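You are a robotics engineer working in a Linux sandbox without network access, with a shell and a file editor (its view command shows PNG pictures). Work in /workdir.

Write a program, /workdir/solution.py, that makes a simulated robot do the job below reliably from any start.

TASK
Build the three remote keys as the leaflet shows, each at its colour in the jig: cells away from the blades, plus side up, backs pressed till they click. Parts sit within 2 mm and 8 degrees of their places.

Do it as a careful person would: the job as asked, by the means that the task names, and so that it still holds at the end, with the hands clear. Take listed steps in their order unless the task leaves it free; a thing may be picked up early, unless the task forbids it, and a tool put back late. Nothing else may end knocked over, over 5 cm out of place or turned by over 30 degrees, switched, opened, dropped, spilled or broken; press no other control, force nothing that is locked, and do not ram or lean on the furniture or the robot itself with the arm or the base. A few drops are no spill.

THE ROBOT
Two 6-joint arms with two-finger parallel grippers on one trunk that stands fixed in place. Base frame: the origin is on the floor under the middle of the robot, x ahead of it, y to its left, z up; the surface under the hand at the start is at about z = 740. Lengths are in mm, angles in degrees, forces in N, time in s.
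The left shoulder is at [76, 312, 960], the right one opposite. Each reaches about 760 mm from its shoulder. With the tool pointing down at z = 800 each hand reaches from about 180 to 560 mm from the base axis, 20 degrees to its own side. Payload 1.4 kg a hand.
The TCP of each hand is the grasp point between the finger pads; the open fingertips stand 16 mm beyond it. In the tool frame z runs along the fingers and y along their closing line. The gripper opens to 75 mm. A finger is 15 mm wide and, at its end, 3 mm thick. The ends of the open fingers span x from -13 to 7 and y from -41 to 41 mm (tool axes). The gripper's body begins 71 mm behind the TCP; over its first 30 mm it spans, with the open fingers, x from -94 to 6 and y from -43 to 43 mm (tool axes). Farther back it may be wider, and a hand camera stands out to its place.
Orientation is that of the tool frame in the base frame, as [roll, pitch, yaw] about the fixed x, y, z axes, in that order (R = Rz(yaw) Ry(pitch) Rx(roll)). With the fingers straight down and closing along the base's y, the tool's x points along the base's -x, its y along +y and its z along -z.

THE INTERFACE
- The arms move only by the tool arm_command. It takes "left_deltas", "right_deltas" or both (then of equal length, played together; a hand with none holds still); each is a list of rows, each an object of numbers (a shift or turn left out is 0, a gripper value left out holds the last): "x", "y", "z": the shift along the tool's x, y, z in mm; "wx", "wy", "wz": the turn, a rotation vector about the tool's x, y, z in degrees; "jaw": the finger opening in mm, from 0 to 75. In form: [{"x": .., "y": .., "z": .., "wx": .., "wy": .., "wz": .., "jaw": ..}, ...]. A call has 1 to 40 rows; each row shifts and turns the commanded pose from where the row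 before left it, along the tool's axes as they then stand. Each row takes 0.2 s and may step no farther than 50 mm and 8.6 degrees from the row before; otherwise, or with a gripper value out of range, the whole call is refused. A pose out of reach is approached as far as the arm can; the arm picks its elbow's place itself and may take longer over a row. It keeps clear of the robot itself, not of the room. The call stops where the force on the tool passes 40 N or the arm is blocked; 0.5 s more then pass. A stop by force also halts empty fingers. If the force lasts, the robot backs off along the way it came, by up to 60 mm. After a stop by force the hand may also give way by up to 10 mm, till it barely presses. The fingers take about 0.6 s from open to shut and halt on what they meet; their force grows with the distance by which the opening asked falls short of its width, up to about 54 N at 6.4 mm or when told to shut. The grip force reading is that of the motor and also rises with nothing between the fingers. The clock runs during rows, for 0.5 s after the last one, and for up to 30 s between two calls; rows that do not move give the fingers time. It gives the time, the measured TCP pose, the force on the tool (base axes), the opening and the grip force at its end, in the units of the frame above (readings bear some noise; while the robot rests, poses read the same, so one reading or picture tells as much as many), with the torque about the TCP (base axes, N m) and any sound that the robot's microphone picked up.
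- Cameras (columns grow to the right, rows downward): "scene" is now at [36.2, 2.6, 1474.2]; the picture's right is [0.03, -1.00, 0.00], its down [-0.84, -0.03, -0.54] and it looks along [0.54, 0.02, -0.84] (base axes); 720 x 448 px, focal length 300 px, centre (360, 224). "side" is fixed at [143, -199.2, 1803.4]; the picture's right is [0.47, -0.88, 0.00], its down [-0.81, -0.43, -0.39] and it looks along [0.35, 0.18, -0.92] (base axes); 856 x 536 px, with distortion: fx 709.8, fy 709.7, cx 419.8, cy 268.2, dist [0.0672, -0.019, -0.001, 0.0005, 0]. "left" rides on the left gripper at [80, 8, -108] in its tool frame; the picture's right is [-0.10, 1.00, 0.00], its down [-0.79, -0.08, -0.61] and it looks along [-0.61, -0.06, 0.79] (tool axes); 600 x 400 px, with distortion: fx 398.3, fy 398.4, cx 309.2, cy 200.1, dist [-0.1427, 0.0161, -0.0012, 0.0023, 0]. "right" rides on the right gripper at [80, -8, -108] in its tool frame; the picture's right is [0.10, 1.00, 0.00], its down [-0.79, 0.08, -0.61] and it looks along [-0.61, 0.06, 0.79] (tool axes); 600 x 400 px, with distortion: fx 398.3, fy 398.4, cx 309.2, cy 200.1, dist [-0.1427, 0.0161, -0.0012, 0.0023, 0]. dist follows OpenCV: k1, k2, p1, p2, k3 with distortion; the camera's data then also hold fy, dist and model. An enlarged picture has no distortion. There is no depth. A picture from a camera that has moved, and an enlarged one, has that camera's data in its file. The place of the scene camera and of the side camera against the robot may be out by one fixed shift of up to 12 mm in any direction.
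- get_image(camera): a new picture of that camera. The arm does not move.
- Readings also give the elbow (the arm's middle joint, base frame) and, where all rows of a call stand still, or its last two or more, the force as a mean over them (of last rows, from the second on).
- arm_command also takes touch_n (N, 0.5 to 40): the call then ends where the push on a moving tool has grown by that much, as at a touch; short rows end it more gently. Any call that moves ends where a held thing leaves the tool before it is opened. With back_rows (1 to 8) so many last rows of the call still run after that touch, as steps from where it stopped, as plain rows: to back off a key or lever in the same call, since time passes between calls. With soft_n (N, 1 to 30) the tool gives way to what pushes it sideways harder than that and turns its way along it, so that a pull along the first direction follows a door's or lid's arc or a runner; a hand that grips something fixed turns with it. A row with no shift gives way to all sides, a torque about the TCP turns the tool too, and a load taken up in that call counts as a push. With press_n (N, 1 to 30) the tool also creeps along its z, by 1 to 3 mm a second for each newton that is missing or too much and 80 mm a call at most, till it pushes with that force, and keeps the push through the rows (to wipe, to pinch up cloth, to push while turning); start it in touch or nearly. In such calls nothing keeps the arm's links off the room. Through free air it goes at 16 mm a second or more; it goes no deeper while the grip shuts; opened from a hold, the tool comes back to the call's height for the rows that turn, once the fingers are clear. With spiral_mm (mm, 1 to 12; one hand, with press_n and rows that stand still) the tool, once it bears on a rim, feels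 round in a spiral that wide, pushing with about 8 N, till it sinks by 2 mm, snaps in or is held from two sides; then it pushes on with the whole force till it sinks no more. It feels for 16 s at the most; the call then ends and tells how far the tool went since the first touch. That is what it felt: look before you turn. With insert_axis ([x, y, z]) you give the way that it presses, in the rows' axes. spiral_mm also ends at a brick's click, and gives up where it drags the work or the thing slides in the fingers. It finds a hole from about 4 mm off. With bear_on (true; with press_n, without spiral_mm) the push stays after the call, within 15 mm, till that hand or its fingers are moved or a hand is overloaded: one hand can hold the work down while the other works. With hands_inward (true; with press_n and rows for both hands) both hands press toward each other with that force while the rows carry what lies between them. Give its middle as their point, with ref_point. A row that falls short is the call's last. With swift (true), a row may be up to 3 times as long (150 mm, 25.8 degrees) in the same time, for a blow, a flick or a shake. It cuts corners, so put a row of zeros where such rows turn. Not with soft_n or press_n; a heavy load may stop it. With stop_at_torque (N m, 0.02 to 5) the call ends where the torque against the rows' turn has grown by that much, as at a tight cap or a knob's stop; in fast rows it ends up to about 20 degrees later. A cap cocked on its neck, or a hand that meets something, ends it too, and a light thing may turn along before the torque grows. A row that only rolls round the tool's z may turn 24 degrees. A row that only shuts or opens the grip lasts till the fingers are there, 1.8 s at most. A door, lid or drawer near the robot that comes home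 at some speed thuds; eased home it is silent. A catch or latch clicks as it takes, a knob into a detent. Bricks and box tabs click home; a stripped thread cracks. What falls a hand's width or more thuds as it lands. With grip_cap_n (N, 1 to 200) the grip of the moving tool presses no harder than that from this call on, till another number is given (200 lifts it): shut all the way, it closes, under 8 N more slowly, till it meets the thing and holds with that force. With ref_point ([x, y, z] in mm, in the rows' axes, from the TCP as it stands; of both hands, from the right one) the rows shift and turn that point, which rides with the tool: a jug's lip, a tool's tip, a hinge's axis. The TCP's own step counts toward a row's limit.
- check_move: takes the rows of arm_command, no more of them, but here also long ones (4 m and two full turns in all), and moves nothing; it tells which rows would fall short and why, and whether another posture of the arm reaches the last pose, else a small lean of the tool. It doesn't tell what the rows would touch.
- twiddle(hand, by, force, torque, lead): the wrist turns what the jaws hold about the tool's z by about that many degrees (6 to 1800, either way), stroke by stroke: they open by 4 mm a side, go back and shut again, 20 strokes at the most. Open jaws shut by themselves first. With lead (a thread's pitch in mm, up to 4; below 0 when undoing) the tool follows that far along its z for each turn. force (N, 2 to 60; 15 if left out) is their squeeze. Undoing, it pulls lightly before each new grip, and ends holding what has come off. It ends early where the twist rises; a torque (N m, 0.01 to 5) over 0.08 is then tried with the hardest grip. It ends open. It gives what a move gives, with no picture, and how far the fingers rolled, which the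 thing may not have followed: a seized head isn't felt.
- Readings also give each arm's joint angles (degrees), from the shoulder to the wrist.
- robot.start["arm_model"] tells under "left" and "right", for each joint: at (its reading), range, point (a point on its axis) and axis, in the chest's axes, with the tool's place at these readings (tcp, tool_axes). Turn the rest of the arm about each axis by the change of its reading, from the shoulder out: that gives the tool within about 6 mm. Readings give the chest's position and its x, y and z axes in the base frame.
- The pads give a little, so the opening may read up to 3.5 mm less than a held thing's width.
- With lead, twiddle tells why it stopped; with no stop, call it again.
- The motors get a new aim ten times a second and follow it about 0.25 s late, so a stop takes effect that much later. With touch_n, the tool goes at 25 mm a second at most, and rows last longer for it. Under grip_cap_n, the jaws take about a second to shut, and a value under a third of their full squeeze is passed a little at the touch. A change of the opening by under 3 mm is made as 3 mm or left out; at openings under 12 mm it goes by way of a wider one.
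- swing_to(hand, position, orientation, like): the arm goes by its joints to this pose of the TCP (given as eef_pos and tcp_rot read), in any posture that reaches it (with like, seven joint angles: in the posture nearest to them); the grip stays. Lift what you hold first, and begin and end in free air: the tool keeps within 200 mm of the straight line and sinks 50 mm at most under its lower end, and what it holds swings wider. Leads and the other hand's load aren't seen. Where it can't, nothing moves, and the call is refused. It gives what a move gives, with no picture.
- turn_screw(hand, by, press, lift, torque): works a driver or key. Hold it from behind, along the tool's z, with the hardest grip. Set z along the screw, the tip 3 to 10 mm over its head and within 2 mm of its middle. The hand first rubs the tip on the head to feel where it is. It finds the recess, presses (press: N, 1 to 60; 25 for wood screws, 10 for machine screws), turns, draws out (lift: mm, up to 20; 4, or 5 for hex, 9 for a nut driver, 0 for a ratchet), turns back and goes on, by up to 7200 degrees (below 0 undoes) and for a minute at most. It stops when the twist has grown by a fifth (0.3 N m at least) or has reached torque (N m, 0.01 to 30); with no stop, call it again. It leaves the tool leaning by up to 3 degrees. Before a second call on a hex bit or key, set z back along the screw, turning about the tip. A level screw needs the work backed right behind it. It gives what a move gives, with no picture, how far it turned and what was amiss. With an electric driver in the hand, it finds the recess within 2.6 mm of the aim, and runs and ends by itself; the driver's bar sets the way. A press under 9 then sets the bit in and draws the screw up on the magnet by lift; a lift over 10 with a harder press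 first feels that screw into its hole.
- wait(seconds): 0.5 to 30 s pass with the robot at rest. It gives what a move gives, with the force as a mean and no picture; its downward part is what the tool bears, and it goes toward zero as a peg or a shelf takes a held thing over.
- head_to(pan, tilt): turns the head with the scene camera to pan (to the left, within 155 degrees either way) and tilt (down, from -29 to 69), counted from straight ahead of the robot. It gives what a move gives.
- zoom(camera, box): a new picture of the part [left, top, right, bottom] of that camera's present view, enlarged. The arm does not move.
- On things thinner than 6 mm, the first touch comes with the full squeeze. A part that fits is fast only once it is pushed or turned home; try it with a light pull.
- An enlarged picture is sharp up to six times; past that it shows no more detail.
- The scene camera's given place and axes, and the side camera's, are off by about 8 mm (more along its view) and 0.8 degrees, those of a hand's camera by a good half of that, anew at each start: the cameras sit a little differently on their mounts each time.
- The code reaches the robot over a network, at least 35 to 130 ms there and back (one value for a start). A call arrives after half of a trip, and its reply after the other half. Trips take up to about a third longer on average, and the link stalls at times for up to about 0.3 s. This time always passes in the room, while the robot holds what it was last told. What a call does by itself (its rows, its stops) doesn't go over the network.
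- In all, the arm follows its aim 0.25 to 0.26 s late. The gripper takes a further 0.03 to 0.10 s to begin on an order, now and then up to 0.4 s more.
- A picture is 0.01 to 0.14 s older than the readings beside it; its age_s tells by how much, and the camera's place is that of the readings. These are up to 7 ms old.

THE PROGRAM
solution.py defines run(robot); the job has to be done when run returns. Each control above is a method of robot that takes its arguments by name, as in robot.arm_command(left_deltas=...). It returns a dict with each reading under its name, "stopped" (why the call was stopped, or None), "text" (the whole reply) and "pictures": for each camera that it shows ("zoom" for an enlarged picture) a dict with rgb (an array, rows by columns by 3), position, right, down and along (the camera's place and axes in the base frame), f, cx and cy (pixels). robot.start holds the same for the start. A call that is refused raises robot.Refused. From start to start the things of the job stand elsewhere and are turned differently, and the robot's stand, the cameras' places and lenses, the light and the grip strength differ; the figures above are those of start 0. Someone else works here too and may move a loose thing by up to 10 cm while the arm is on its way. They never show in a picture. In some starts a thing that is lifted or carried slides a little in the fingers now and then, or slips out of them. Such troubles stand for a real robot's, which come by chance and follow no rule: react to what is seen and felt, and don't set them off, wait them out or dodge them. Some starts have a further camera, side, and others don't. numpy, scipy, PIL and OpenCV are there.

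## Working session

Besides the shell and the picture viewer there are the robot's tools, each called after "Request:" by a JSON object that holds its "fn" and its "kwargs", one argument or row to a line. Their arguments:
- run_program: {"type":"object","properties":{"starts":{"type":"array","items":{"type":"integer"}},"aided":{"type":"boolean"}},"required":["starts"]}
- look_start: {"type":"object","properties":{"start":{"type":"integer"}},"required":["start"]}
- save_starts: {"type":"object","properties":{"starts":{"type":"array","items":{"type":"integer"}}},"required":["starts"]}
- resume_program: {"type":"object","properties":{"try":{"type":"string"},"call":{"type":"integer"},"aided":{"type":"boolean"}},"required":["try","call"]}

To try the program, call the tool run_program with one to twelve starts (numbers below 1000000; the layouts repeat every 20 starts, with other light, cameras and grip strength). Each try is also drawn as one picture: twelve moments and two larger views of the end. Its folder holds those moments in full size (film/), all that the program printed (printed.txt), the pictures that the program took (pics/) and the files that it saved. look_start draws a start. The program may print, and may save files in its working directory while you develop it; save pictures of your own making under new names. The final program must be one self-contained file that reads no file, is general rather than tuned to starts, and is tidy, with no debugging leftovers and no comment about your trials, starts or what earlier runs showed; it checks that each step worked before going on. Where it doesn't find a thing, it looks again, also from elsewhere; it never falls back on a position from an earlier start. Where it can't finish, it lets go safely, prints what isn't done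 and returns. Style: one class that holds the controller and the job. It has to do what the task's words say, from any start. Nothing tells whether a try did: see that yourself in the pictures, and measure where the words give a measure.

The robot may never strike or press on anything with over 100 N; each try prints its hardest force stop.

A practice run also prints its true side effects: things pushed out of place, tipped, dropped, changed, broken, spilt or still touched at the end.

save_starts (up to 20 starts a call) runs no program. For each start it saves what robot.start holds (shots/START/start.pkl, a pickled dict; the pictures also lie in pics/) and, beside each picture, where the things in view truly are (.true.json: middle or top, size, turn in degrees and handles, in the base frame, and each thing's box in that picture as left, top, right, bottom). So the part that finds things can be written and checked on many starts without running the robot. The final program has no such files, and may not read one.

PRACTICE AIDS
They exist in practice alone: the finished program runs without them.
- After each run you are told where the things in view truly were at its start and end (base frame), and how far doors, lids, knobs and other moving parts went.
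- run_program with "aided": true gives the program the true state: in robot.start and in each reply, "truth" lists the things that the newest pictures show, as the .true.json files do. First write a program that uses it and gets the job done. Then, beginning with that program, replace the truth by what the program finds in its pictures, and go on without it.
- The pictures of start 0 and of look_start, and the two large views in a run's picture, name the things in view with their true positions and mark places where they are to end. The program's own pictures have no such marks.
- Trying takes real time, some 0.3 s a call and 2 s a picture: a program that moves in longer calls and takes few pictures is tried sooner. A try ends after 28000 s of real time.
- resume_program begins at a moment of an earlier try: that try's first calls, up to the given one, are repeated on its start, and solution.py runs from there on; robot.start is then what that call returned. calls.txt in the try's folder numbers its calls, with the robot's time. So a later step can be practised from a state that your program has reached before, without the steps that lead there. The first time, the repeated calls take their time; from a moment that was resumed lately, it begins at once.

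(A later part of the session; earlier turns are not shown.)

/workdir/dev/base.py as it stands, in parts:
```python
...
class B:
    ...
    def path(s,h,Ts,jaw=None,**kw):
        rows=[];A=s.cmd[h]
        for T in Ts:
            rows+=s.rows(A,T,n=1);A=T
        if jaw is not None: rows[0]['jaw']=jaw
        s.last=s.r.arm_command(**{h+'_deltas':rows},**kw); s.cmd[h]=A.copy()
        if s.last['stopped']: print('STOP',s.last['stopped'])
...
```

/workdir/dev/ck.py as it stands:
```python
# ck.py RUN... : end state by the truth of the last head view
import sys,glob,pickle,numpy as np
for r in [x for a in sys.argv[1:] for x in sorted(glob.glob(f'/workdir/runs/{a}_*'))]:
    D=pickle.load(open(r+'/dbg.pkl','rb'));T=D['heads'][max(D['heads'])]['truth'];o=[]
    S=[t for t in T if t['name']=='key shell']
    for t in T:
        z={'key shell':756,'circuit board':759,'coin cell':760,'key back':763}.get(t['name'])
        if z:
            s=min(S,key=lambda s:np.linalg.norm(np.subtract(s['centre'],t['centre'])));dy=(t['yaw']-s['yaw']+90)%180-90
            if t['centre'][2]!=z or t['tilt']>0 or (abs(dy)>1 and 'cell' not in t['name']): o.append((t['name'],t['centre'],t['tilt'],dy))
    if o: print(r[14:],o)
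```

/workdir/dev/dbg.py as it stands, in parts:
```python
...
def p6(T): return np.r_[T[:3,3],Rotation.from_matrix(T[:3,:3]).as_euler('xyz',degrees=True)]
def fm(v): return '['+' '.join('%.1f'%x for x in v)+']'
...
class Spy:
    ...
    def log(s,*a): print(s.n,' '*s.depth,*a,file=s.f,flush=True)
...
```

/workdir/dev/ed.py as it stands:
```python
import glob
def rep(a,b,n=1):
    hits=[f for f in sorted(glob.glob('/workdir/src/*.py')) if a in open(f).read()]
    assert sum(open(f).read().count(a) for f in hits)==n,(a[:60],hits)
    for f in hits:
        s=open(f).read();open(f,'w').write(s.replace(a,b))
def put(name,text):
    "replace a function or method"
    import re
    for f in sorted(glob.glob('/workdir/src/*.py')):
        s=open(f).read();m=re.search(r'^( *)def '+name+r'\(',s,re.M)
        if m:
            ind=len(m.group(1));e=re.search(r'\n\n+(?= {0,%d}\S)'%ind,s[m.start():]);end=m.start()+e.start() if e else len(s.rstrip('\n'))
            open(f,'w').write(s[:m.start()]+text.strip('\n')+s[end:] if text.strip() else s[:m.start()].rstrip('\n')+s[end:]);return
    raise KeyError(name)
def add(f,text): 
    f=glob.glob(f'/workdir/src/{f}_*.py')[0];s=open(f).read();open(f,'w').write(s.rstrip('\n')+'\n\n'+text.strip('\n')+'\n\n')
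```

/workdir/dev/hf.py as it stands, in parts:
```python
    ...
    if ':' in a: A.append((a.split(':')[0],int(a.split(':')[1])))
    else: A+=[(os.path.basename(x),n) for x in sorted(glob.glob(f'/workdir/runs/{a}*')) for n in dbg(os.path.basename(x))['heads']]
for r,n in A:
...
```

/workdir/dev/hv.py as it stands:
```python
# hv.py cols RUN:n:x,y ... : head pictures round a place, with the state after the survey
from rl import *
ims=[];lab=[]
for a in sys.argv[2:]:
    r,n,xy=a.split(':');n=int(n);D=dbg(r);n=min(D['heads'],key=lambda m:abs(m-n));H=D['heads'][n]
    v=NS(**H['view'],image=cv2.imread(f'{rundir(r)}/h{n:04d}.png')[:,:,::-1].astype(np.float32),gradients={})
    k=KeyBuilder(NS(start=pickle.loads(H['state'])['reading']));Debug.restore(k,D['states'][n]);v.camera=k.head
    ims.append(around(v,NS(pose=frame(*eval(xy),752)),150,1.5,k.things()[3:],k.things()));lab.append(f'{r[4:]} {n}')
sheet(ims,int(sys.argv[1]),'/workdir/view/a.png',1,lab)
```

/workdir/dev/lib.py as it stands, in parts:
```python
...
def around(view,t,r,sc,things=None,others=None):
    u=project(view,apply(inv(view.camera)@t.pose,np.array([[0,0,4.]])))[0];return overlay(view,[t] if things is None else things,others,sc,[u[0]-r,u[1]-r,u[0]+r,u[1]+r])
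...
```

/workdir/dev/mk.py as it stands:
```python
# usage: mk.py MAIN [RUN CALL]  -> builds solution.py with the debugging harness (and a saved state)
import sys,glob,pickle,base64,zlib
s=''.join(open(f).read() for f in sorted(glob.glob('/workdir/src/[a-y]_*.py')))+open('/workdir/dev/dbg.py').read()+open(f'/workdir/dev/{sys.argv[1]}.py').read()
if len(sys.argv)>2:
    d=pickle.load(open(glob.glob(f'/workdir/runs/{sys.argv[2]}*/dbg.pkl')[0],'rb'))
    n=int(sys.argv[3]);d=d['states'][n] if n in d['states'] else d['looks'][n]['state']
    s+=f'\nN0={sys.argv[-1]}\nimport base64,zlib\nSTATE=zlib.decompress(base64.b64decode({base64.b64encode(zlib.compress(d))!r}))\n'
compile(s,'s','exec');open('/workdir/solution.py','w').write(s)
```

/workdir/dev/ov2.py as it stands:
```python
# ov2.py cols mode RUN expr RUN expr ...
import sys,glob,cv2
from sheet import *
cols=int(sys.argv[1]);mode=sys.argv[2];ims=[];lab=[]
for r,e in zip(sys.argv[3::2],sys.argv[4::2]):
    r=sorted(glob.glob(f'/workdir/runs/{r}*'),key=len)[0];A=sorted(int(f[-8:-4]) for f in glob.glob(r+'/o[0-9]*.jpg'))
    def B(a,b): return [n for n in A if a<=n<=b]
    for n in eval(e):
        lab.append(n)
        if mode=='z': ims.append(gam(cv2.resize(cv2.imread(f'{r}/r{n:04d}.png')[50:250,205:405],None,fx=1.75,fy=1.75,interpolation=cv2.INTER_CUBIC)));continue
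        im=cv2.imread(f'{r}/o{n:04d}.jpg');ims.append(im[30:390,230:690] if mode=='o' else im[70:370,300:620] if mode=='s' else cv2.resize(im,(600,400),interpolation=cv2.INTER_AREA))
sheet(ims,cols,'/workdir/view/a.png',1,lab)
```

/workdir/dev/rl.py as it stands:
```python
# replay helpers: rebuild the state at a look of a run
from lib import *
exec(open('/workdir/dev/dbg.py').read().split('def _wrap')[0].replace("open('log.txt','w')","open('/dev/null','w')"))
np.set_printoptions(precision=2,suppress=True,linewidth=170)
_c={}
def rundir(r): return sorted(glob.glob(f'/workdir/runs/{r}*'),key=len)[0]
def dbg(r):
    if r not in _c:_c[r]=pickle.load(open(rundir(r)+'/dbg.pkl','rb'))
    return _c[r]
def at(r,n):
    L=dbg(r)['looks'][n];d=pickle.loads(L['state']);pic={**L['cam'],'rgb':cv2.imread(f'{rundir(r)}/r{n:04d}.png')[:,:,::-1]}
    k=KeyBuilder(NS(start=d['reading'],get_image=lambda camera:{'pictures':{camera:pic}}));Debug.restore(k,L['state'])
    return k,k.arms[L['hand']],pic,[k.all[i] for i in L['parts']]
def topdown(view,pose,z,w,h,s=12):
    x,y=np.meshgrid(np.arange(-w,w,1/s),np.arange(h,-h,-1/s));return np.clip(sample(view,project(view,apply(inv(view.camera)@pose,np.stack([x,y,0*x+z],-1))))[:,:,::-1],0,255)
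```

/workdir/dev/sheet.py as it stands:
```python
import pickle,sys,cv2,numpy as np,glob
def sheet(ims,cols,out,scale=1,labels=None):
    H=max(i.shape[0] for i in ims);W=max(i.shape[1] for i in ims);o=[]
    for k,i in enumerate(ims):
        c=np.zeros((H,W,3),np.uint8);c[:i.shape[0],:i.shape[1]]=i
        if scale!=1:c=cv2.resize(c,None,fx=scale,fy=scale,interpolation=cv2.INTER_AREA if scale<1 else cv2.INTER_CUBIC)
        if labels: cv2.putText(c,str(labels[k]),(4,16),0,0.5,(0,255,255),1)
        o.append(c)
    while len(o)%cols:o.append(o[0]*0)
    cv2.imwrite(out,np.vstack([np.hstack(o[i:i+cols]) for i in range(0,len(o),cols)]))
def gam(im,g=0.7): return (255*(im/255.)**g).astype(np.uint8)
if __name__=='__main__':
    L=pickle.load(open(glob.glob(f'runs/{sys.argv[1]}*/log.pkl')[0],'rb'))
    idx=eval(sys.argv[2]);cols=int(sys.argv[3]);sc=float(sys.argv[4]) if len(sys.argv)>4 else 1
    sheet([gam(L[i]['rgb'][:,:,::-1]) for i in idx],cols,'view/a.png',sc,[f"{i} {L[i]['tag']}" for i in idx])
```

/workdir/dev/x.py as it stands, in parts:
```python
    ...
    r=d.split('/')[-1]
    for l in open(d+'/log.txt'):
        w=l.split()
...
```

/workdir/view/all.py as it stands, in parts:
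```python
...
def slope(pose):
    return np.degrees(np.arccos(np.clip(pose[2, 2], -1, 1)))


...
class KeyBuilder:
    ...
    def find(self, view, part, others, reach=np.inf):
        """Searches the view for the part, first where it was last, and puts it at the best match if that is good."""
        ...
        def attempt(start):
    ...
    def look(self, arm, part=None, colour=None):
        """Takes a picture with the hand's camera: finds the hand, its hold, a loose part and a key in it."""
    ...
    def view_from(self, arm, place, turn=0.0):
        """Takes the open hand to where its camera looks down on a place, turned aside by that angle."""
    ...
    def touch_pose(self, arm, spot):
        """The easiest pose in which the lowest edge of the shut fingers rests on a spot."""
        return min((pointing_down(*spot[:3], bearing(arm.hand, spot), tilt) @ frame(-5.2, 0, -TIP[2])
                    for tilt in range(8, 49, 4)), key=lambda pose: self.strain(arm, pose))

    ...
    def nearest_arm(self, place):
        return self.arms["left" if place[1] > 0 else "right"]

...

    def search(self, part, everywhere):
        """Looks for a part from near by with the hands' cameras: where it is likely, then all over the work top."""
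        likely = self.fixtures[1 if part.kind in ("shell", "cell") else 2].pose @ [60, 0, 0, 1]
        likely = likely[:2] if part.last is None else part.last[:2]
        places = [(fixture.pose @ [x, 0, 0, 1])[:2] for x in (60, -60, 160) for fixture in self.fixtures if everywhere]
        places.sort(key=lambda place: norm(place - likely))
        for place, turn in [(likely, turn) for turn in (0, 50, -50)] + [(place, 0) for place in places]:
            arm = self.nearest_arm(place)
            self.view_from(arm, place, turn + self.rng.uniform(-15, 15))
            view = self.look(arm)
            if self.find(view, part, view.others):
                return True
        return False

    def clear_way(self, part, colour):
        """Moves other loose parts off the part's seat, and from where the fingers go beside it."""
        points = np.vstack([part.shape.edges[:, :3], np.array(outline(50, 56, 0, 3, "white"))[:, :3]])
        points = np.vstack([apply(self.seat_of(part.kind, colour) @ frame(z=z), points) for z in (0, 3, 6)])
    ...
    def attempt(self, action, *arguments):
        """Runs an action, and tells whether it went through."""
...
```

```bash
cd /workdir/dev; cat > t.py <<'E'
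from rl import *
import os,re
D=dbg('037_start74')
for n,r,a in D['calls']:
    if 507<n<518 or 563<n<573: print(n,r['right_eef_pos'],r['right_tcp_rot'],r['right_opening'],r['right_ft_force'])
# all drags of backs: truth before and after
for rd in sorted(glob.glob('/workdir/runs/02[7-9]_*')+glob.glob('/workdir/runs/03*_*')):
    for l in open(rd+'/log.txt'):
        w=l.split()
        if len(w)>2 and w[1]=='DRAG':
            n=int(w[0]);D=dbg(os.path.basename(rd));i=int(re.sub('[a-z]','',w[2]));kind=re.sub('[0-9]','',w[2])
            m=max(x for x in D['looks'] if x<=n);P=pickle.loads(D['looks'][m]['state'])['parts'][i][0]
            if P is None or not D['looks'][m]['truth']: continue
            def near(m,c): return min([t for t in D['looks'][m]['truth'] if kind in t['name']],key=lambda t:norm(t['centre']-c),default={'centre':[0,0,0],'tilt':0,'yaw':0})
            a=near(m,P[:3,3]);L=sorted(x for x in D['looks'] if x>n)
            if len(L)<2: continue
            b=near(L[1],np.array(a['centre']));print(rd[14:],n,kind,a['centre'],a['tilt'],np.subtract(b['centre'],a['centre']),b['yaw']-a['yaw'])
E
python3 t.py;python3 ov2.py 3 o 037_start74 "[506,509,558]"
```

```text
508 [701.9, -285.2, 768.2] [-177.8, 45.3, -175.8] 0.0 [-10.6, -0.7, 1.6]
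510 [702.3, -288.6, 759.0] [-177.9, 45.5, -176.1] 0.0 [-6.3, 0.4, 2.2]
511 [702.1, -286.8, 756.1] [-177.9, 45.3, -175.9] 0.0 [-5.4, 0.0, 2.1]
512 [701.3, -287.3, 755.2] [-178.0, 45.2, -176.0] 0.0 [2.3, 0.2, 3.6]
513 [694.2, -286.1, 755.6] [-178.0, 44.9, -176.0] 0.0 [1.4, 0.2, 1.9]
514 [684.4, -287.0, 755.4] [-178.2, 44.4, -176.1] 0.0 [5.7, 0.6, 3.8]
515 [672.9, -284.8, 747.9] [-178.5, 43.7, -176.0] 0.0 [11.0, -0.1, -0.4]
516 [663.8, -287.5, 747.7] [-178.4, 43.9, -176.1] 0.0 [8.9, 1.3, -0.5]
517 [664.6, -286.0, 747.7] [-178.6, 44.3, -176.0] 0.0 [0.3, -0.3, 1.1]
564 [702.8, -285.5, 760.9] [-177.9, 45.3, -175.8] 0.0 [3.6, -0.3, -1.4]
565 [701.5, -285.9, 756.2] [-177.9, 45.5, -175.8] 0.0 [-3.4, -0.2, 1.0]
566 [700.9, -286.7, 755.0] [-178.0, 45.6, -175.9] 0.0 [-5.2, -0.3, 4.4]
567 [693.5, -287.2, 755.8] [-178.0, 45.2, -176.0] 0.0 [3.7, -0.5, 3.6]
568 [686.0, -286.2, 755.5] [-178.0, 45.1, -175.9] 0.0 [5.3, 0.9, 3.1]
569 [677.2, -285.3, 753.3] [-178.3, 44.7, -175.8] 0.0 [4.2, 0.6, 2.3]
570 [668.4, -285.7, 747.2] [-178.3, 44.5, -175.8] 0.0 [6.1, 1.1, 0.7]
571 [662.8, -286.3, 747.0] [-178.2, 44.6, -175.8] 0.0 [5.4, 0.2, -0.7]
572 [663.5, -286.6, 747.7] [-178.3, 44.8, -175.9] 0.0 [2.1, 0.2, 0.8]
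027_start9 779 back [710.0, -426.0, 744.0] 0 [-45.   1.   0.] 1.0
028_start4 429 back [704.0, -185.0, 744.0] 0 [-24.  -1.   0.] 1.0
029_start31 541 back [707.0, -283.0, 744.0] 0 [-47.  -1.   0.] 1.0Traceback (most recent call last):
  File "/workdir/dev/t.py", line 8, in <module>
    for l in open(rd+'/log.txt'):
             ~~~~^^^^^^^^^^^^^^^
FileNotFoundError: [Errno 2] No such file or directory: '/workdir/runs/030_start10/log.txt'
```

View /workdir/view/a.png

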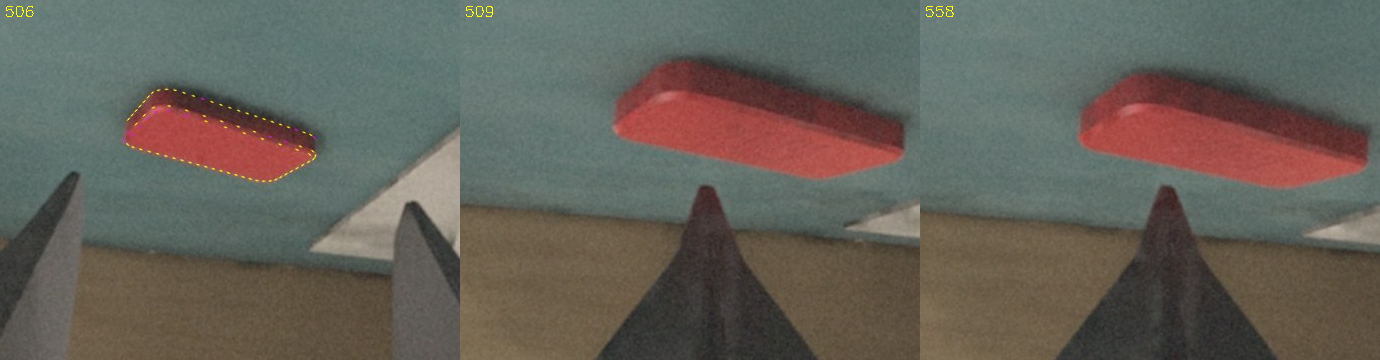

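```bash
cd /workdir/dev; cat > dr.py <<'E'
from rl import *
import os,re
for rd in sorted(x for a in sys.argv[1:] for x in glob.glob(f'/workdir/runs/{a}*')):
    if not os.path.exists(rd+'/log.txt'): continue
    for l in open(rd+'/log.txt'):
        w=l.split()
        if len(w)>2 and w[1]=='DRAG':
            n=int(w[0]);D=dbg(os.path.basename(rd));i=int(re.sub('[a-z]','',w[2]));kind=re.sub('[0-9]','',w[2])
            P=pickle.loads(D['states'][n])['parts'][i][0];L=sorted(x for x in D['looks'] if x>n)
            if len(L)<2 or P is None or not D['looks'][L[0]]['truth']: continue
            def near(m,c): return min([t for t in D['looks'][m]['truth'] if kind in t['name']],key=lambda t:norm(t['centre']-c),default={'centre':[0,0,0],'tilt':0,'yaw':0})
            a=near(L[0],P[:3,3]);b=near(L[1],np.array(a['centre']));T=D['looks'][L[0]]['tool']
            print(rd[14:],n,kind,fm(a['centre']),a['tilt'],fm(np.subtract(b['centre'],a['centre'])),b['yaw']-a['yaw'],'tilt %.0f elbow %.0f'%(180-slope(T),D['looks'][L[0]]['q'][2]))
E
python3 dr.py 027 028 029 031 032 033 034 035 036 037
```

```text
027_start9 779 back [710.0 -426.0 744.0] 0 [-45.0 1.0 0.0] 1.0 tilt 44 elbow 60
028_start4 429 back [704.0 -185.0 744.0] 0 [-24.0 -1.0 0.0] 1.0 tilt 44 elbow 54
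029_start31 541 back [707.0 -283.0 744.0] 0 [-47.0 -1.0 0.0] 1.0 tilt 43 elbow 57
031_start34 491 back [714.0 -273.0 744.0] 0 [-3.0 1.0 0.0] 0.0 tilt 47 elbow 56
032_start42 861 back [550.0 -263.0 754.0] 0 [0.0 0.0 0.0] 0.0 tilt 47 elbow 38
032_start55 61 shell [484.0 162.0 751.0] 23 [-4.0 -2.0 0.0] 0.0 tilt 8 elbow 86
032_start55 86 shell [480.0 160.0 751.0] 25 [8.0 1.0 0.0] 0.0 tilt 8 elbow 87
032_start55 112 shell [488.0 161.0 751.0] 24 [-4.0 0.0 0.0] 0.0 tilt 8 elbow 85
032_start55 145 shell [484.0 161.0 751.0] 24 [-4.0 0.0 0.0] 0.0 tilt 8 elbow 86
032_start55 180 shell [480.0 161.0 751.0] 23 [-4.0 0.0 0.0] 0.0 tilt 8 elbow 88
032_start55 209 shell [476.0 161.0 751.0] 24 [8.0 -1.0 0.0] 0.0 tilt 8 elbow 89
032_start55 233 shell [484.0 160.0 751.0] 24 [7.0 -2.0 1.0] 0.0 tilt 8 elbow 86
032_start55 258 shell [491.0 158.0 752.0] 27 [-15.0 3.0 -1.0] 0.0 tilt 8 elbow 83
032_start55 295 shell [476.0 161.0 751.0] 24 [-6.0 0.0 0.0] 0.0 tilt 8 elbow 89
032_start55 321 shell [470.0 161.0 751.0] 24 [8.0 -1.0 0.0] 0.0 tilt 8 elbow 91
032_start55 344 shell [478.0 160.0 751.0] 25 [7.0 0.0 0.0] 0.0 tilt 8 elbow 88
032_start55 366 shell [485.0 160.0 751.0] 24 [7.0 1.0 0.0] 0.0 tilt 8 elbow 85
032_start55 400 shell [492.0 161.0 751.0] 24 [-4.0 0.0 0.0] 0.0 tilt 8 elbow 83
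032_start55 423 shell [488.0 161.0 751.0] 24 [7.0 0.0 0.0] 0.0 tilt 8 elbow 84
032_start55 442 shell [495.0 161.0 751.0] 24 [6.0 0.0 0.0] 0.0 tilt 8 elbow 82
032_start55 464 shell [501.0 161.0 751.0] 24 [10.0 0.0 0.0] 0.0 tilt 8 elbow 79
032_start55 498 shell [511.0 161.0 751.0] 24 [6.0 0.0 0.0] 0.0 tilt 9 elbow 76
032_start55 520 shell [517.0 161.0 751.0] 24 [7.0 0.0 0.0] 0.0 tilt 8 elbow 73
032_start55 546 shell [524.0 161.0 751.0] 24 [8.0 1.0 0.0] 0.0 tilt 8 elbow 70
032_start55 572 shell [532.0 162.0 751.0] 24 [-6.0 -1.0 0.0] 0.0 tilt 8 elbow 67
033_start42 80 cell [352.0 26.0 742.0] 180 [-50.0 -1.0 0.0] -1.0 tilt 8 elbow 92
033_start42 118 cell [302.0 25.0 742.0] 180 [-48.0 -2.0 0.0] -1.0 tilt 8 elbow 103
033_start42 161 cell [254.0 23.0 742.0] 180 [-254.0 -23.0 -742.0] 56.0 tilt 8 elbow 111
033_start45 142 cell [354.0 -1.0 742.0] 180 [-354.0 1.0 -742.0] 16.0 tilt 6 elbow 87
033_start45 452 cell [355.0 -7.0 742.0] 180 [-27.0 -8.0 0.0] -31.0 tilt 7 elbow 87
035_start44 564 back [704.0 -185.0 744.0] 0 [-33.0 34.0 0.0] 0.0 tilt 44 elbow 56
035_start55 516 back [495.0 -224.0 761.0] 5 [-2.0 -13.0 -4.0] -13.0 tilt 7 elbow 75
036_start64 469 back [704.0 -185.0 744.0] 0 [-34.0 36.0 0.0] 0.0 tilt 45 elbow 57
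036_start69 675 back [710.0 -426.0 744.0] 0 [-46.0 1.0 0.0] 1.0 tilt 44 elbow 60
037_start71 582 back [707.0 -283.0 744.0] 0 [-46.0 0.0 0.0] 2.0 tilt 43 elbow 57
037_start74 506 back [714.0 -273.0 744.0] 0 [-1.0 1.0 0.0] 0.0 tilt 48 elbow 56
037_start74 524 back [713.0 -272.0 744.0] 0 [-1.0 0.0 0.0] -1.0 tilt 47 elbow 56
037_start74 555 back [712.0 -272.0 744.0] 0 [-3.0 1.0 0.0] 1.0 tilt 48 elbow 57
037_start76 567 back [628.0 -32.0 744.0] 0 [-35.0 0.0 0.0] 0.0 tilt 40 elbow 59
```

```bash
cd /workdir/dev; python3 - <<'E'
from ed import *
rep('for tilt in range(8, 49, 4)), key','for tilt in np.linspace(8, 42, 9)), key')
E
cd ..; python3 dev/mk.py m3
```

```text
(no output)
```

Request:
{"fn": "run_program", "kwargs": {
  "starts": [41,42,46,74,47,50],
  "aided": true
}}

```text
start 41: the program ran to its end; ended at 1039 s after 1078 calls; force stops 0; side effects: none; picture: runs/038_start41/film.png
truly, at the start (base frame, mm): key shell middle [489.0, 237.0, 759.0], turned -87.0 degrees; circuit board middle [478.0, -195.0, 759.0], turned -90.0 degrees; coin cell middle [572.0, 281.0, 748.0], turned -83.0 degrees; key shell middle [493.0, 167.0, 759.0], turned -90.0 degrees; circuit board middle [478.0, -259.0, 759.0], turned -90.0 degrees; coin cell middle [575.0, 240.0, 748.0], turned -93.0 degrees; key shell middle [489.0, 297.0, 759.0], turned -89.0 degrees; circuit board middle [481.0, -319.0, 759.0], turned -92.0 degrees; coin cell middle [591.0, 178.0, 753.0], turned -85.0 degrees; key back middle [568.0, -407.0, 744.0], turned -6.0 degrees; key back middle [568.0, -195.0, 754.0], turned -90.0 degrees; key back middle [668.0, -314.0, 744.0], turned -23.0 degrees
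truly, at the end (base frame, mm): key shell middle [518.0, 61.0, 756.0], turned -90.0 degrees; circuit board middle [498.0, 62.0, 759.0], turned -90.0 degrees; coin cell middle [482.0, 62.0, 760.0], turned -61.0 degrees; key shell middle [517.0, -14.0, 756.0], turned -90.0 degrees; circuit board middle [498.0, -89.0, 759.0], turned -90.0 degrees; coin cell middle [482.0, -89.0, 760.0], turned 134.0 degrees; key shell middle [517.0, -89.0, 756.0], turned -90.0 degrees; circuit board middle [498.0, -15.0, 759.0], turned -90.0 degrees; coin cell middle [483.0, -15.0, 760.0], turned 17.0 degrees; key back middle [498.0, 61.0, 763.0], turned 90.0 degrees; key back middle [497.0, -14.0, 763.0], turned -90.0 degrees; key back middle [497.0, -89.0, 763.0], turned 90.0 degrees
fit_part: injected
fit_part: injected
fit_part: injected
fit_part: injected
fit_part: injected
fit_part: injected
fit_part: a cell is not where it was
fit_part: injected
fit_part: injected

start 42: the program ran to its end; ended at 886 s after 874 calls; force stops 0; side effects: none; picture: runs/038_start42/film.png
truly, at the start (base frame, mm): key shell middle [479.0, 232.0, 759.0], turned -88.0 degrees; circuit board middle [461.0, -199.0, 759.0], turned -90.0 degrees; coin cell middle [575.0, 270.0, 748.0], turned -92.0 degrees; key shell middle [480.0, 160.0, 759.0], turned -86.0 degrees; circuit board middle [460.0, -263.0, 759.0], turned -90.0 degrees; coin cell middle [573.0, 227.0, 757.0], turned -90.0 degrees; key shell middle [478.0, 298.0, 759.0], turned -91.0 degrees; circuit board middle [471.0, -321.0, 759.0], turned -86.0 degrees; coin cell middle [570.0, 172.0, 754.0], turned -91.0 degrees; key back middle [575.0, -387.0, 747.0], turned -165.0 degrees; key back middle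 [551.0, -199.0, 754.0], turned -90.0 degrees; key back middle [550.0, -263.0, 754.0], turned -90.0 degrees
truly, at the end (base frame, mm): key shell middle [501.0, 58.0, 756.0], turned -90.0 degrees; circuit board middle [481.0, 57.0, 759.0], turned -90.0 degrees; coin cell middle [466.0, 57.0, 760.0], turned -104.0 degrees; key shell middle [501.0, -18.0, 756.0], turned -90.0 degrees; circuit board middle [481.0, -94.0, 759.0], turned -90.0 degrees; coin cell middle [466.0, -94.0, 760.0], turned -129.0 degrees; key shell middle [500.0, -93.0, 756.0], turned -90.0 degrees; circuit board middle [480.0, -19.0, 759.0], turned -90.0 degrees; coin cell middle [465.0, -19.0, 760.0], turned -122.0 degrees; key back middle [481.0, 58.0, 763.0], turned -90.0 degrees; key back middle [481.0, -18.0, 763.0], turned -90.0 degrees; key back middle [480.0, -93.0, 763.0], turned -90.0 degrees
fit_part: injected
fit_part: injected
fit_part: the fingers have missed a board
fit_part: injected
fit_part: injected
fit_part: injected
fit_part: the red back has come off again

start 46: the program ran to its end; ended at 1293 s after 1054 calls; force stops 0; side effects: none; picture: runs/038_start46/film.png
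truly, at the start (base frame, mm): key shell middle [443.0, 243.0, 759.0], turned -90.0 degrees; circuit board middle [473.0, -191.0, 759.0], turned -91.0 degrees; coin cell middle [544.0, 304.0, 757.0], turned -80.0 degrees; key shell middle [465.0, 175.0, 759.0], turned -82.0 degrees; circuit board middle [465.0, -248.0, 759.0], turned -98.0 degrees; coin cell middle [550.0, 238.0, 755.0], turned -96.0 degrees; key shell middle [448.0, 310.0, 759.0], turned -92.0 degrees; circuit board middle [463.0, -313.0, 759.0], turned -87.0 degrees; coin cell middle [550.0, 181.0, 757.0], turned -87.0 degrees; key back middle [692.0, -272.0, 744.0], turned 65.0 degrees; key back middle [544.0, -120.0, 753.0], turned 119.0 degrees; key back middle [549.0, -245.0, 754.0], turned -87.0 degrees
truly, at the end (base frame, mm): key shell middle [484.0, 73.0, 756.0], turned -87.0 degrees; circuit board middle [473.0, -80.0, 759.0], turned -87.0 degrees; coin cell middle [449.0, 71.0, 760.0], turned -164.0 degrees; key shell middle [487.0, -3.0, 756.0], turned -87.0 degrees; circuit board middle [464.0, 72.0, 759.0], turned -88.0 degrees; coin cell middle [453.0, -5.0, 760.0], turned -163.0 degrees; key shell middle [492.0, -78.0, 756.0], turned -87.0 degrees; circuit board middle [468.0, -4.0, 759.0], turned -87.0 degrees; coin cell middle [460.0, 117.0, 750.0], turned 84.0 degrees; key back middle [464.0, 72.0, 763.0], turned 93.0 degrees; key back middle [467.0, -4.0, 763.0], turned 93.0 degrees; key back middle [549.0, -245.0, 754.0], turned -87.0 degrees
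fit_part: injected
fit_part: injected
fit_part: injected
fit_part: a cell is not where it was
fit_part: a cell is not where it was
fit_part: injected
fit_part: a cell is not where it was
fit_part: a cell is not where it was
fit_part: a cell is not where it was
fit_part: a cell is not where it was
fit_part: a cell is not where it was
fit_part: a cell is not where it was
fit_part: a cell is not where it was
fit_part: a cell is not where it was
fit_part: injected
not done: the cell of the blue key
not done: the back of the blue key

start 74: the program ran to its end; ended at 1064 s after 766 calls; force stops 0; side effects: none; picture: runs/038_start74/film.png
truly, at the start (base frame, mm): key shell middle [497.0, 218.0, 759.0], turned -94.0 degrees; circuit board middle [466.0, -199.0, 759.0], turned -91.0 degrees; coin cell middle [574.0, 275.0, 748.0], turned -104.0 degrees; key shell middle [496.0, 157.0, 759.0], turned -87.0 degrees; circuit board middle [465.0, -267.0, 759.0], turned -86.0 degrees; coin cell middle [585.0, 220.0, 757.0], turned -87.0 degrees; key shell middle [490.0, 287.0, 759.0], turned -92.0 degrees; circuit board middle [463.0, -327.0, 759.0], turned -91.0 degrees; coin cell middle [584.0, 178.0, 748.0], turned -87.0 degrees; key back middle [714.0, -273.0, 744.0], turned -21.0 degrees; key back middle [617.0, -20.0, 744.0], turned 82.0 degrees; key back middle [554.0, -266.0, 754.0], turned -91.0 degrees
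truly, at the end (base frame, mm): key shell middle [513.0, 118.0, 748.0], turned 89.0 degrees; circuit board middle [466.0, -199.0, 759.0], turned -91.0 degrees; coin cell middle [473.0, -94.0, 760.0], turned 173.0 degrees; key shell middle [509.0, -19.0, 756.0], turned -91.0 degrees; circuit board middle [488.0, -94.0, 759.0], turned -91.0 degrees; coin cell middle [474.0, -18.0, 760.0], turned -116.0 degrees; key shell middle [508.0, -95.0, 756.0], turned -91.0 degrees; circuit board middle [489.0, -19.0, 759.0], turned -91.0 degrees; coin cell middle [584.0, 178.0, 748.0], turned -87.0 degrees; key back middle [714.0, -273.0, 744.0], turned -21.0 degrees; key back middle [489.0, -18.0, 763.0], turned 89.0 degrees; key back middle [488.0, -95.0, 763.0], turned -91.0 degrees
fit_part: injected
fit_part: a shell is nowhere to be seen
fit_part: a shell is nowhere to be seen
fit_part: a shell is nowhere to be seen
fit_part: a shell is nowhere to be seen
fit_part: a shell is nowhere to be seen
fit_part: a shell is nowhere to be seen
fit_part: a shell is nowhere to be seen
fit_part: injected
not done: the shell of the red key
not done: the board of the red key
not done: the cell of the red key
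not done: the back of the red key

start 47: the program ran to its end; ended at 1021 s after 949 calls; force stops 0; side effects: none; picture: runs/038_start47/film.png
truly, at the start (base frame, mm): key shell middle [462.0, 122.0, 759.0], turned -93.0 degrees; circuit board middle [428.0, -303.0, 759.0], turned -93.0 degrees; coin cell middle [551.0, 170.0, 748.0], turned -94.0 degrees; key shell middle [453.0, 60.0, 759.0], turned -95.0 degrees; circuit board middle [437.0, -370.0, 759.0], turned -93.0 degrees; coin cell middle [547.0, 96.0, 748.0], turned -90.0 degrees; key shell middle [472.0, 185.0, 759.0], turned -93.0 degrees; circuit board middle [421.0, -431.0, 759.0], turned -93.0 degrees; coin cell middle [545.0, 56.0, 748.0], turned -97.0 degrees; key back middle [549.0, -521.0, 744.0], turned -163.0 degrees; key back middle [581.0, -323.0, 748.0], turned 23.0 degrees; key back middle [577.0, -430.0, 748.0], turned -34.0 degrees
truly, at the end (base frame, mm): key shell middle [483.0, -51.0, 756.0], turned -93.0 degrees; circuit board middle [458.0, -123.0, 759.0], turned -93.0 degrees; coin cell middle [448.0, -49.0, 760.0], turned 28.0 degrees; key shell middle [478.0, -125.0, 756.0], turned -93.0 degrees; circuit board middle [454.0, -200.0, 759.0], turned -93.0 degrees; coin cell middle [443.0, -123.0, 760.0], turned -99.0 degrees; key shell middle [474.0, -200.0, 756.0], turned -93.0 degrees; circuit board middle [463.0, -50.0, 759.0], turned -94.0 degrees; coin cell middle [439.0, -199.0, 760.0], turned -119.0 degrees; key back middle [463.0, -49.0, 763.0], turned -93.0 degrees; key back middle [458.0, -124.0, 763.0], turned 86.0 degrees; key back middle [454.0, -199.0, 763.0], turned 86.0 degrees
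fit_part: injected
fit_part: a shell is nowhere to be seen
fit_part: a shell is not where it was
fit_part: injected
fit_part: injected
fit_part: injected
fit_part: injected

start 50: the program ran to its end; ended at 1439 s after 1191 calls; force stops 0; side effects: none; picture: runs/038_start50/film.png
truly, at the start (base frame, mm): key shell middle [541.0, 91.0, 759.0], turned -90.0 degrees; circuit board middle [495.0, -332.0, 759.0], turned -94.0 degrees; coin cell middle [639.0, 149.0, 757.0], turned -94.0 degrees; key shell middle [523.0, 33.0, 759.0], turned -96.0 degrees; circuit board middle [491.0, -396.0, 759.0], turned -94.0 degrees; coin cell middle [634.0, 103.0, 748.0], turned -85.0 degrees; key shell middle [549.0, 155.0, 759.0], turned -88.0 degrees; circuit board middle [493.0, -455.0, 759.0], turned -90.0 degrees; coin cell middle [633.0, 42.0, 748.0], turned -99.0 degrees; key back middle [708.0, -447.0, 744.0], turned 17.0 degrees; key back middle [600.0, -216.0, 756.0], turned 7.0 degrees; key back middle [581.0, -402.0, 754.0], turned -94.0 degrees
truly, at the end (base frame, mm): key shell middle [552.0, -79.0, 756.0], turned -94.0 degrees; circuit board middle [527.0, -154.0, 759.0], turned -94.0 degrees; coin cell middle [518.0, -77.0, 760.0], turned -111.0 degrees; key shell middle [547.0, -155.0, 756.0], turned -94.0 degrees; circuit board middle [510.0, -289.0, 744.0], turned 86.0 degrees; coin cell middle [512.0, -154.0, 760.0], turned -114.0 degrees; key shell middle [542.0, -229.0, 756.0], turned -94.0 degrees; circuit board middle [533.0, -77.0, 759.0], turned -94.0 degrees; coin cell middle [586.0, -35.0, 749.0], turned -108.0 degrees; key back middle [532.0, -78.0, 763.0], turned 86.0 degrees; key back middle [527.0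, -153.0, 763.0], turned 86.0 degrees; key back middle [581.0, -402.0, 754.0], turned -94.0 degrees
fit_part: injected
fit_part: injected
fit_part: a board is nowhere to be seen
fit_part: a board is nowhere to be seen
fit_part: a board is nowhere to be seen
fit_part: a board is nowhere to be seen
fit_part: a board is nowhere to be seen
fit_part: a board is nowhere to be seen
fit_part: a board is nowhere to be seen
fit_part: a board is nowhere to be seen
fit_part: injected
fit_part: injected
fit_part: injected
fit_part: the fingers have missed a cell
fit_part: injected
not done: the board of the blue key
not done: the cell of the blue key
not done: the back of the blue key
```

```bash
cd /workdir/dev; export OMP_NUM_THREADS=1; python3 ck.py 038 | cut -c1-400; python3 hv.py 3 038_start46:2000:460,125 038_start74:2000:513,125 038_start50:2000:510,-285; ./sm 038 | sed 's/([^)]*)//g; s/a cell is not where it was/NW/g; s/is nowhere to be seen/NS/g; s/ injected//g' | cut -c1-800
```

```text
038_start46 [('coin cell', [460.0, 117.0, 750.0], 62, -9.0), ('key back', [501.0, 31.0, 762.0], 9, 5.0), ('key back', [546.0, -122.0, 750.0], 24, 16.0), ('key back', [549.0, -245.0, 754.0], 0, 0.0)]
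038_start50 [('circuit board', [510.0, -289.0, 744.0], 176, 0.0), ('coin cell', [586.0, -35.0, 749.0], 54, -14.0), ('key back', [445.0, -136.0, 752.0], 14, 12.0), ('key back', [581.0, -402.0, 754.0], 0, 0.0)]
038_start74 [('key shell', [513.0, 118.0, 748.0], 169, 0.0), ('coin cell', [482.0, 12.0, 754.0], 0, -40.0), ('coin cell', [585.0, 220.0, 757.0], 0, 4.0), ('coin cell', [584.0, 178.0, 748.0], 0, 4.0), ('key back', [714.0, -273.0, 744.0], 0, 70.0), ('key back', [617.0, -20.0, 744.0], 0, -7.0), ('key back', [554.0, -266.0, 754.0], 0, 0.0)]
== 038_start41 |17 shR |53 shW INJECT !72 |82 shW |112 shB SD INJECT !156 |166 shB |208 boR INJECT !225 |235 boR |284 boW |325 boB N  |381 ceR INJECT !402 |412 ceR  N  |497 ceW INJECT !540 |550 ceW INJECT !565 |575 ceW !579 NW |589 ceW SD TURN_OVER SEARCH  N |736 ceB SD  N |839 baR P11 |911 baW INJECT !928 |938 baW T975:2.9[-2.9 -2.4 1.6] P11 |985 baB INJECT !1014 |1024 baB P11 END 1068
== 038_start42 |17 shR |72 shW |104 shB SD INJECT !119 |129 shB SD |200 boR  |232 boW |261 boB INJECT !277 |287 boB !336 the fingers have missed a board |347 boB |398 ceR INJECT !416 |426 ceR  N |467 ceW INJECT !493 |503 ceW N |589 ceB  N |651 baR INJECT !673 |683 baR P14 721:pop !722 the red back has come off again |732 baR T770:2.9[-2.8 2.2 0.5] P11 |780 baW T814:2.9[-1.2 -2.5 1.6] P8  |823 baB P14 END 864
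== 038_start46 |17 shR |57 shW |88 shB |141 boR INJECT !156 |166 boR |195 boW |239 boB |280 ceR INJECT !299 |309 ceR INJECT !337 |347 ceR SEARCH !352 NW |362 ceR SEARCH SD TURN_OVER SEARCH  N  |513 ceW SEARCH !519 NW |529 ceW SEARCH SD INJECT !581 |591 ceW  N |679 ceB !682 NW |692 ceB SEARCH !715 NW |725 ceB SEARCH !747 NW |758 ceB SEARCH !763 NW |773 ceB SEARCH !791 NW |801 ceB !803 NW |813 ceB !815 NW |825 ceB SEARCH !851 NW |861 baR INJECT !889 |899 baR P11 |976 baW P11  END 1053
== 038_start47 |17 shR |51 shW INJECT !79 |89 shW SEARCH !120 a shell NS |130 shW SEARCH !151 a shell is not where it was |161 shW |198 shB SD INJECT !242 |252 shB |292 boR |321 boW T349:2.9[-1.9 -1.7 2.4] |354 boB |399 ceR INJECT !428 |438 ceR N |483 ceW INJECT !531 |541 ceW INJECT !587 |597 ceW N  N  |695 ceB SD N |785 baR P11 |834 baW P11 |877 baB P23 P14 END 939
== 038_start50 |17 shR INJECT !37 |47 shR SD T106:2.9[-1.3 -2.3 2.5] |111 shW |151 shB SD SD |254 boR |287 boW INJECT !302 |312 boW SEARCH |345 boB SEARCH !370 a board NS |380 boB SEARCH !405 a board NS |415 boB SEARCH !440 a board NS |450 boB SEARCH !475 a board NS |485 boB SEARCH !510 a board NS |520 boB SEARCH !545 a board NS |555 boB SEARCH !580 a board NS |590 boB SEARCH !615 a board NS |625 ceR INJECT !658 |668 ceR  N |753 ceW INJECT !793 |803 ceW INJECT !846 |856 ceW SEARCH !904 the fingers have missed a cell |915 ceW SEARCH  N |1037 baR T1076:2.9[-3.5 -3.3 1.2] P23 P11 |1109 baW INJECT !1127 |1137 baW T1180:2.5[-2.6 -3.5 0.6] P11  END 1190
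== 038_start74 |17 shR INJECT !32 |42 shR SEARCH !71 a shell NS |81 shR SEARCH !110 a shell NS |120 shR SEARCH !149 a shell NS |159 shR SEARCH !188 a shell NS |198 shR SEARCH !227 a shell NS |237 shR SEARCH !266 a shell NS |276 shR SEARCH !305 a shell NS |315 shW DRAG SEARCH |395 shB SD |454 boW |487 boB N |537 ceW INJECT !560 |570 ceW N |620 ceB  N |664 baW P14  |718 baB P14 END 765
```

View /workdir/view/a.png

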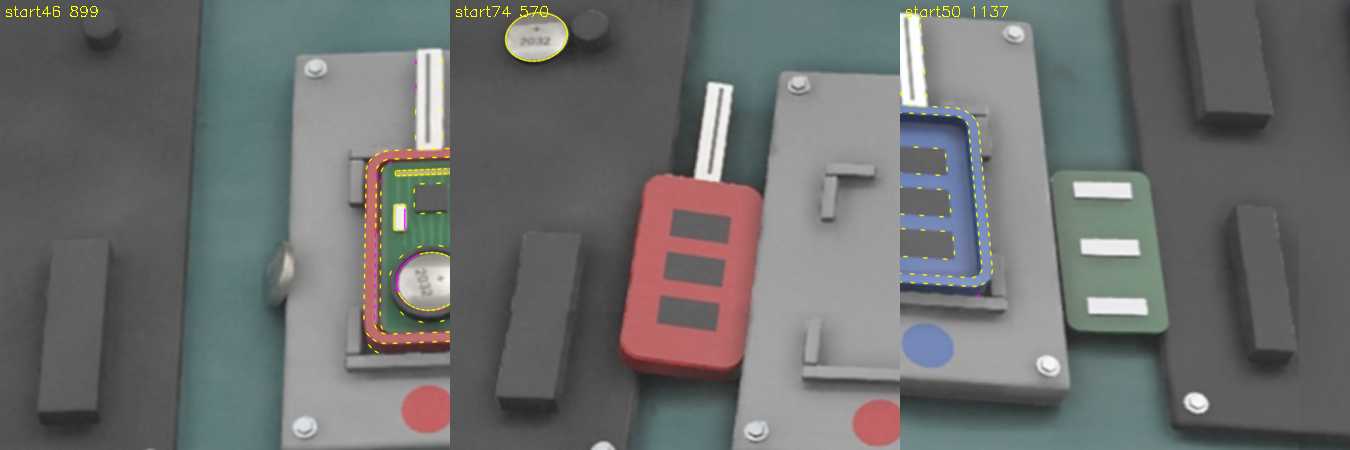

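```bash
cd /workdir/dev; export OMP_NUM_THREADS=1; ./lg 038_start46 679 852 'plan\|LOST\|cell [01]\|SEARCH' | cut -c1-120; cat > t.py <<'E'
from rl import *
r='038_start46';D=dbg(r);ims=[];lab=[]
for n in (352,519,682,715,747,763,791,803,815,851):
    m=max(x for x in D['looks'] if x<=n);k,arm,pic,P=at(r,m);print(m,fm(p6(P[0].pose)),'%.0f'%slope(P[0].pose))
    v=k.look(arm);ims.append(cv2.resize(around(v,P[0],60,2.5),(300,300)));lab.append(m)
sheet(ims,5,'/workdir/view/a.png',1,lab)
E
python3 t.py
```

```text
682 look l cam 0.88/866/1 jump 1.3 0.2 cell LOST
692 SEARCH cell10 True
713 plan 144 left turn None tool [514.0 -10.3 769.4 5.2 -25.1 -92.9] w 20 0.3s
715 look r cam 0.88/562/1 jump 2.1 0.1 cell LOST
725 SEARCH cell10 True
745 plan 70 right turn 270 tool [501.4 -28.5 768.2 0 0.0 138.6] w 20 1.2s
745 plan 70 right turn 270 tool [501.4 -28.5 768.2 0 0.0 138.6] w 20 1.1s
747 look r cam 0.83/766/1 jump 1.1 0.3 cell LOST
758 SEARCH cell10 True
760 plan 134 left turn None tool [511.9 65.4 770.0 9.7 -0.7 -98.1] w 20 0.3s
763 look l cam 0.89/547/1 jump 1.0 0.3 cell LOST
773 SEARCH cell10 True
789 plan 120 left turn None tool [514.0 -5.6 773.0 10.7 -21.9 -34.9] w 20 0.5s
789 plan 120 left turn None tool [514.0 -5.6 773.0 10.7 -21.9 -34.9] w 20 0.5s
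791 look l cam 0.83/546/1 jump 1.1 0.2 cell LOST
801 plan 166 right turn None tool [381.6 21.5 763.6 4.8 -42.2 0.2] w 20 0.1s
801 plan 166 right turn None tool [381.6 21.5 763.6 4.8 -42.2 0.2] w 20 0.3s
801 plan 166 right turn None tool [381.6 21.5 763.6 4.8 -42.2 0.2] w 20 0.4s
803 look l cam 0.89/582/1 jump 1.8 0.3 cell LOST
815 look l cam 0.90/577/1 jump 0.2 0.1 cell LOST
825 SEARCH cell10 True
848 plan 117 left turn None tool [476.0 11.5 770.6 7.6 0.1 -108.3] w 20 0.5s
848 plan 117 left turn None tool [476.0 11.5 770.6 7.6 0.1 -108.3] w 20 0.4s
851 look l cam 0.87/745/1 jump 1.0 0.2 cell LOST
352 [389.0 -161.6 752.0 -15.4 7.6 -98.2] 17
519 [398.2 73.1 752.0 -0.0 -0.0 -136.7] 0
682 [433.5 6.6 757.7 -32.4 49.0 -134.4] 56
715 [515.0 -16.4 756.6 24.1 8.9 170.1] 26
747 [501.4 -28.5 752.0 -0.0 0.0 28.6] 0
763 [513.8 60.9 755.7 -16.6 27.8 65.2] 32
791 [517.8 -4.3 756.0 12.3 -2.6 19.5] 13
803 [386.6 22.7 749.7 57.6 31.5 73.2] 63
815 [387.4 23.1 748.2 -60.5 22.8 -76.1] 63
851 [476.9 8.0 755.9 4.4 -20.9 -100.4] 21
```

View /workdir/view/a.png

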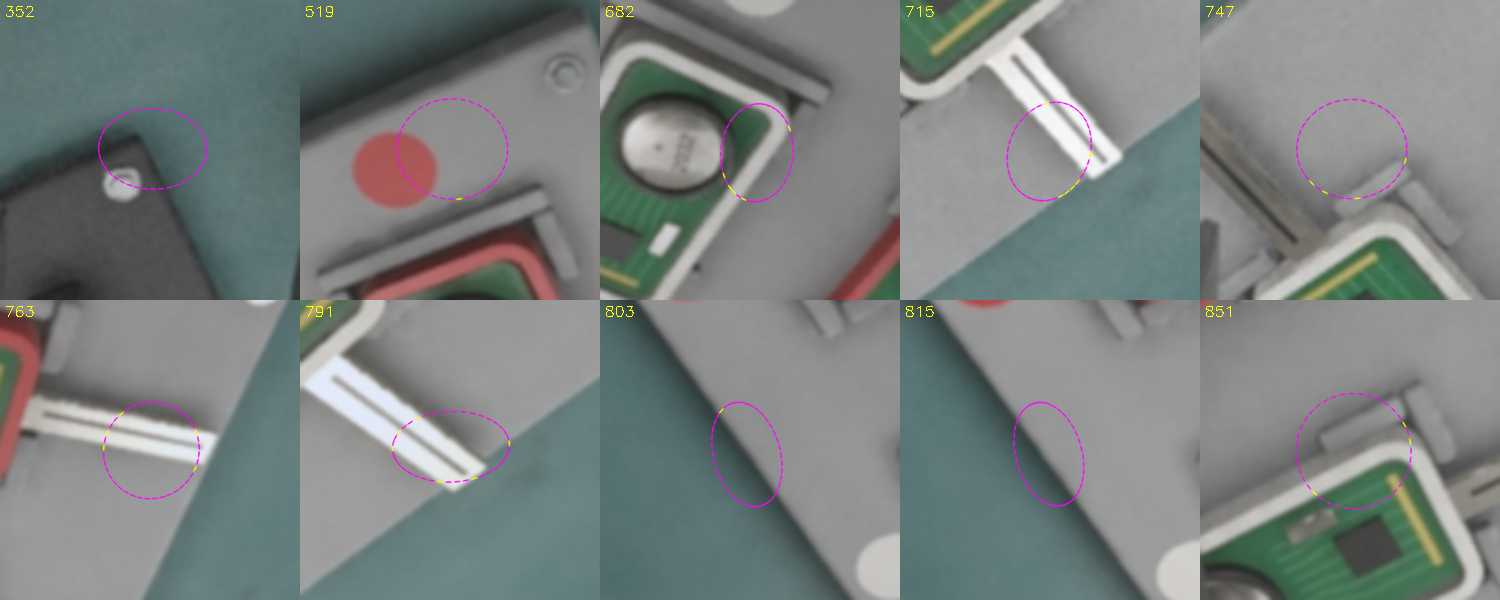

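```bash
cd /workdir/dev; cat m2.py; python3 - <<'E'
from ed import *
put('search','''
    def search(self, part, everywhere):
        """Looks for a part with the hands' cameras, where it is likely and then all over, till it is seen twice."""
        last, tray = part.last, self.fixtures[1 if part.kind in ("shell", "cell") else 2]
        likely = (tray.pose @ [60, 0, 0, 1] if last is None else last)[:2]
        views = [((fixture.pose @ [x, 0, 0, 1])[:2], 0) for x in (60, -60, 160) for fixture in self.fixtures]
        views += [((self.jig.pose @ [0, 130 * side, 0, 1])[:2], -60 * side) for side in (1, -1)]
        views.sort(key=lambda view: norm(view[0] - likely))
        for place, turn in [(likely, turn) for turn in (0, 50, -50)] + views * everywhere:
            arm = self.nearest_arm(place)
            self.view_from(arm, place, turn + self.rng.uniform(-15, 15))
            view = self.look(arm)
            if self.find(view, part, view.others) and self.attempt(self.inspect, part):
                return True
            part.pose, part.last = None, last
        return False
''')
E
cd ..; python3 dev/mk.py m2 038_start46 692 692
```

```text
def main(k):
    k.restore(STATE);k.prepare=lambda:None;k.build()
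```

Request:
{"fn": "resume_program", "kwargs": {
  "try": "038_start46",
  "call": 692,
  "aided": true
}}

```text
start 46: the program ran to its end; ended at 1946 s after 549 calls; force stops 0; side effects: none; picture: runs/039_start46/film.png
truly, at the start (base frame, mm): key shell middle [443.0, 243.0, 759.0], turned -90.0 degrees; circuit board middle [473.0, -191.0, 759.0], turned -91.0 degrees; coin cell middle [544.0, 304.0, 757.0], turned -80.0 degrees; key shell middle [465.0, 175.0, 759.0], turned -82.0 degrees; circuit board middle [465.0, -248.0, 759.0], turned -98.0 degrees; coin cell middle [550.0, 238.0, 755.0], turned -96.0 degrees; key shell middle [448.0, 310.0, 759.0], turned -92.0 degrees; circuit board middle [463.0, -313.0, 759.0], turned -87.0 degrees; coin cell middle [550.0, 181.0, 757.0], turned -87.0 degrees; key back middle [692.0, -272.0, 744.0], turned 65.0 degrees; key back middle [544.0, -120.0, 753.0], turned 119.0 degrees; key back middle [549.0, -245.0, 754.0], turned -87.0 degrees
truly, at the end (base frame, mm): key shell middle [485.0, 72.0, 756.0], turned -86.0 degrees; circuit board middle [473.0, -80.0, 759.0], turned -87.0 degrees; coin cell middle [450.0, 71.0, 760.0], turned -162.0 degrees; key shell middle [487.0, -3.0, 756.0], turned -87.0 degrees; circuit board middle [465.0, 72.0, 759.0], turned -87.0 degrees; coin cell middle [453.0, -6.0, 760.0], turned -163.0 degrees; key shell middle [492.0, -78.0, 756.0], turned -87.0 degrees; circuit board middle [468.0, -5.0, 759.0], turned -87.0 degrees; coin cell middle [460.0, 117.0, 750.0], turned 84.0 degrees; key back middle [465.0, 71.0, 763.0], turned 95.0 degrees; key back middle [467.0, -4.0, 763.0], turned 93.0 degrees; key back middle [549.0, -245.0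, 754.0], turned -87.0 degrees
inspect: a cell is not where it was
inspect: a cell is not where it was
inspect: a cell is not where it was
inspect: a cell is not where it was
fit_part: a cell is nowhere to be seen
inspect: a cell is not where it was
inspect: a cell is not where it was
fit_part: a cell is nowhere to be seen
inspect: a cell is not where it was
inspect: a cell is not where it was
inspect: a cell is not where it was
inspect: a cell is not where it was
fit_part: a cell is nowhere to be seen
inspect: a cell is not where it was
inspect: a cell is not where it was
inspect: a cell is not where it was
inspect: a cell is not where it was
fit_part: a cell is nowhere to be seen
inspect: a cell is not where it was
fit_part: a cell is nowhere to be seen
inspect: a cell is not where it was
inspect: a cell is not where it was
inspect: a cell is not where it was
fit_part: a cell is nowhere to be seen
inspect: a cell is not where it was
inspect: a cell is not where it was
inspect: a cell is not where it was
inspect: a cell is not where it was
fit_part: a cell is nowhere to be seen
inspect: a cell is not where it was
inspect: a cell is not where it was
inspect: a cell is not where it was
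inspect: a cell is not where it was
fit_part: a cell is nowhere to be seen
not done: the cell of the blue key
not done: the back of the blue key
```

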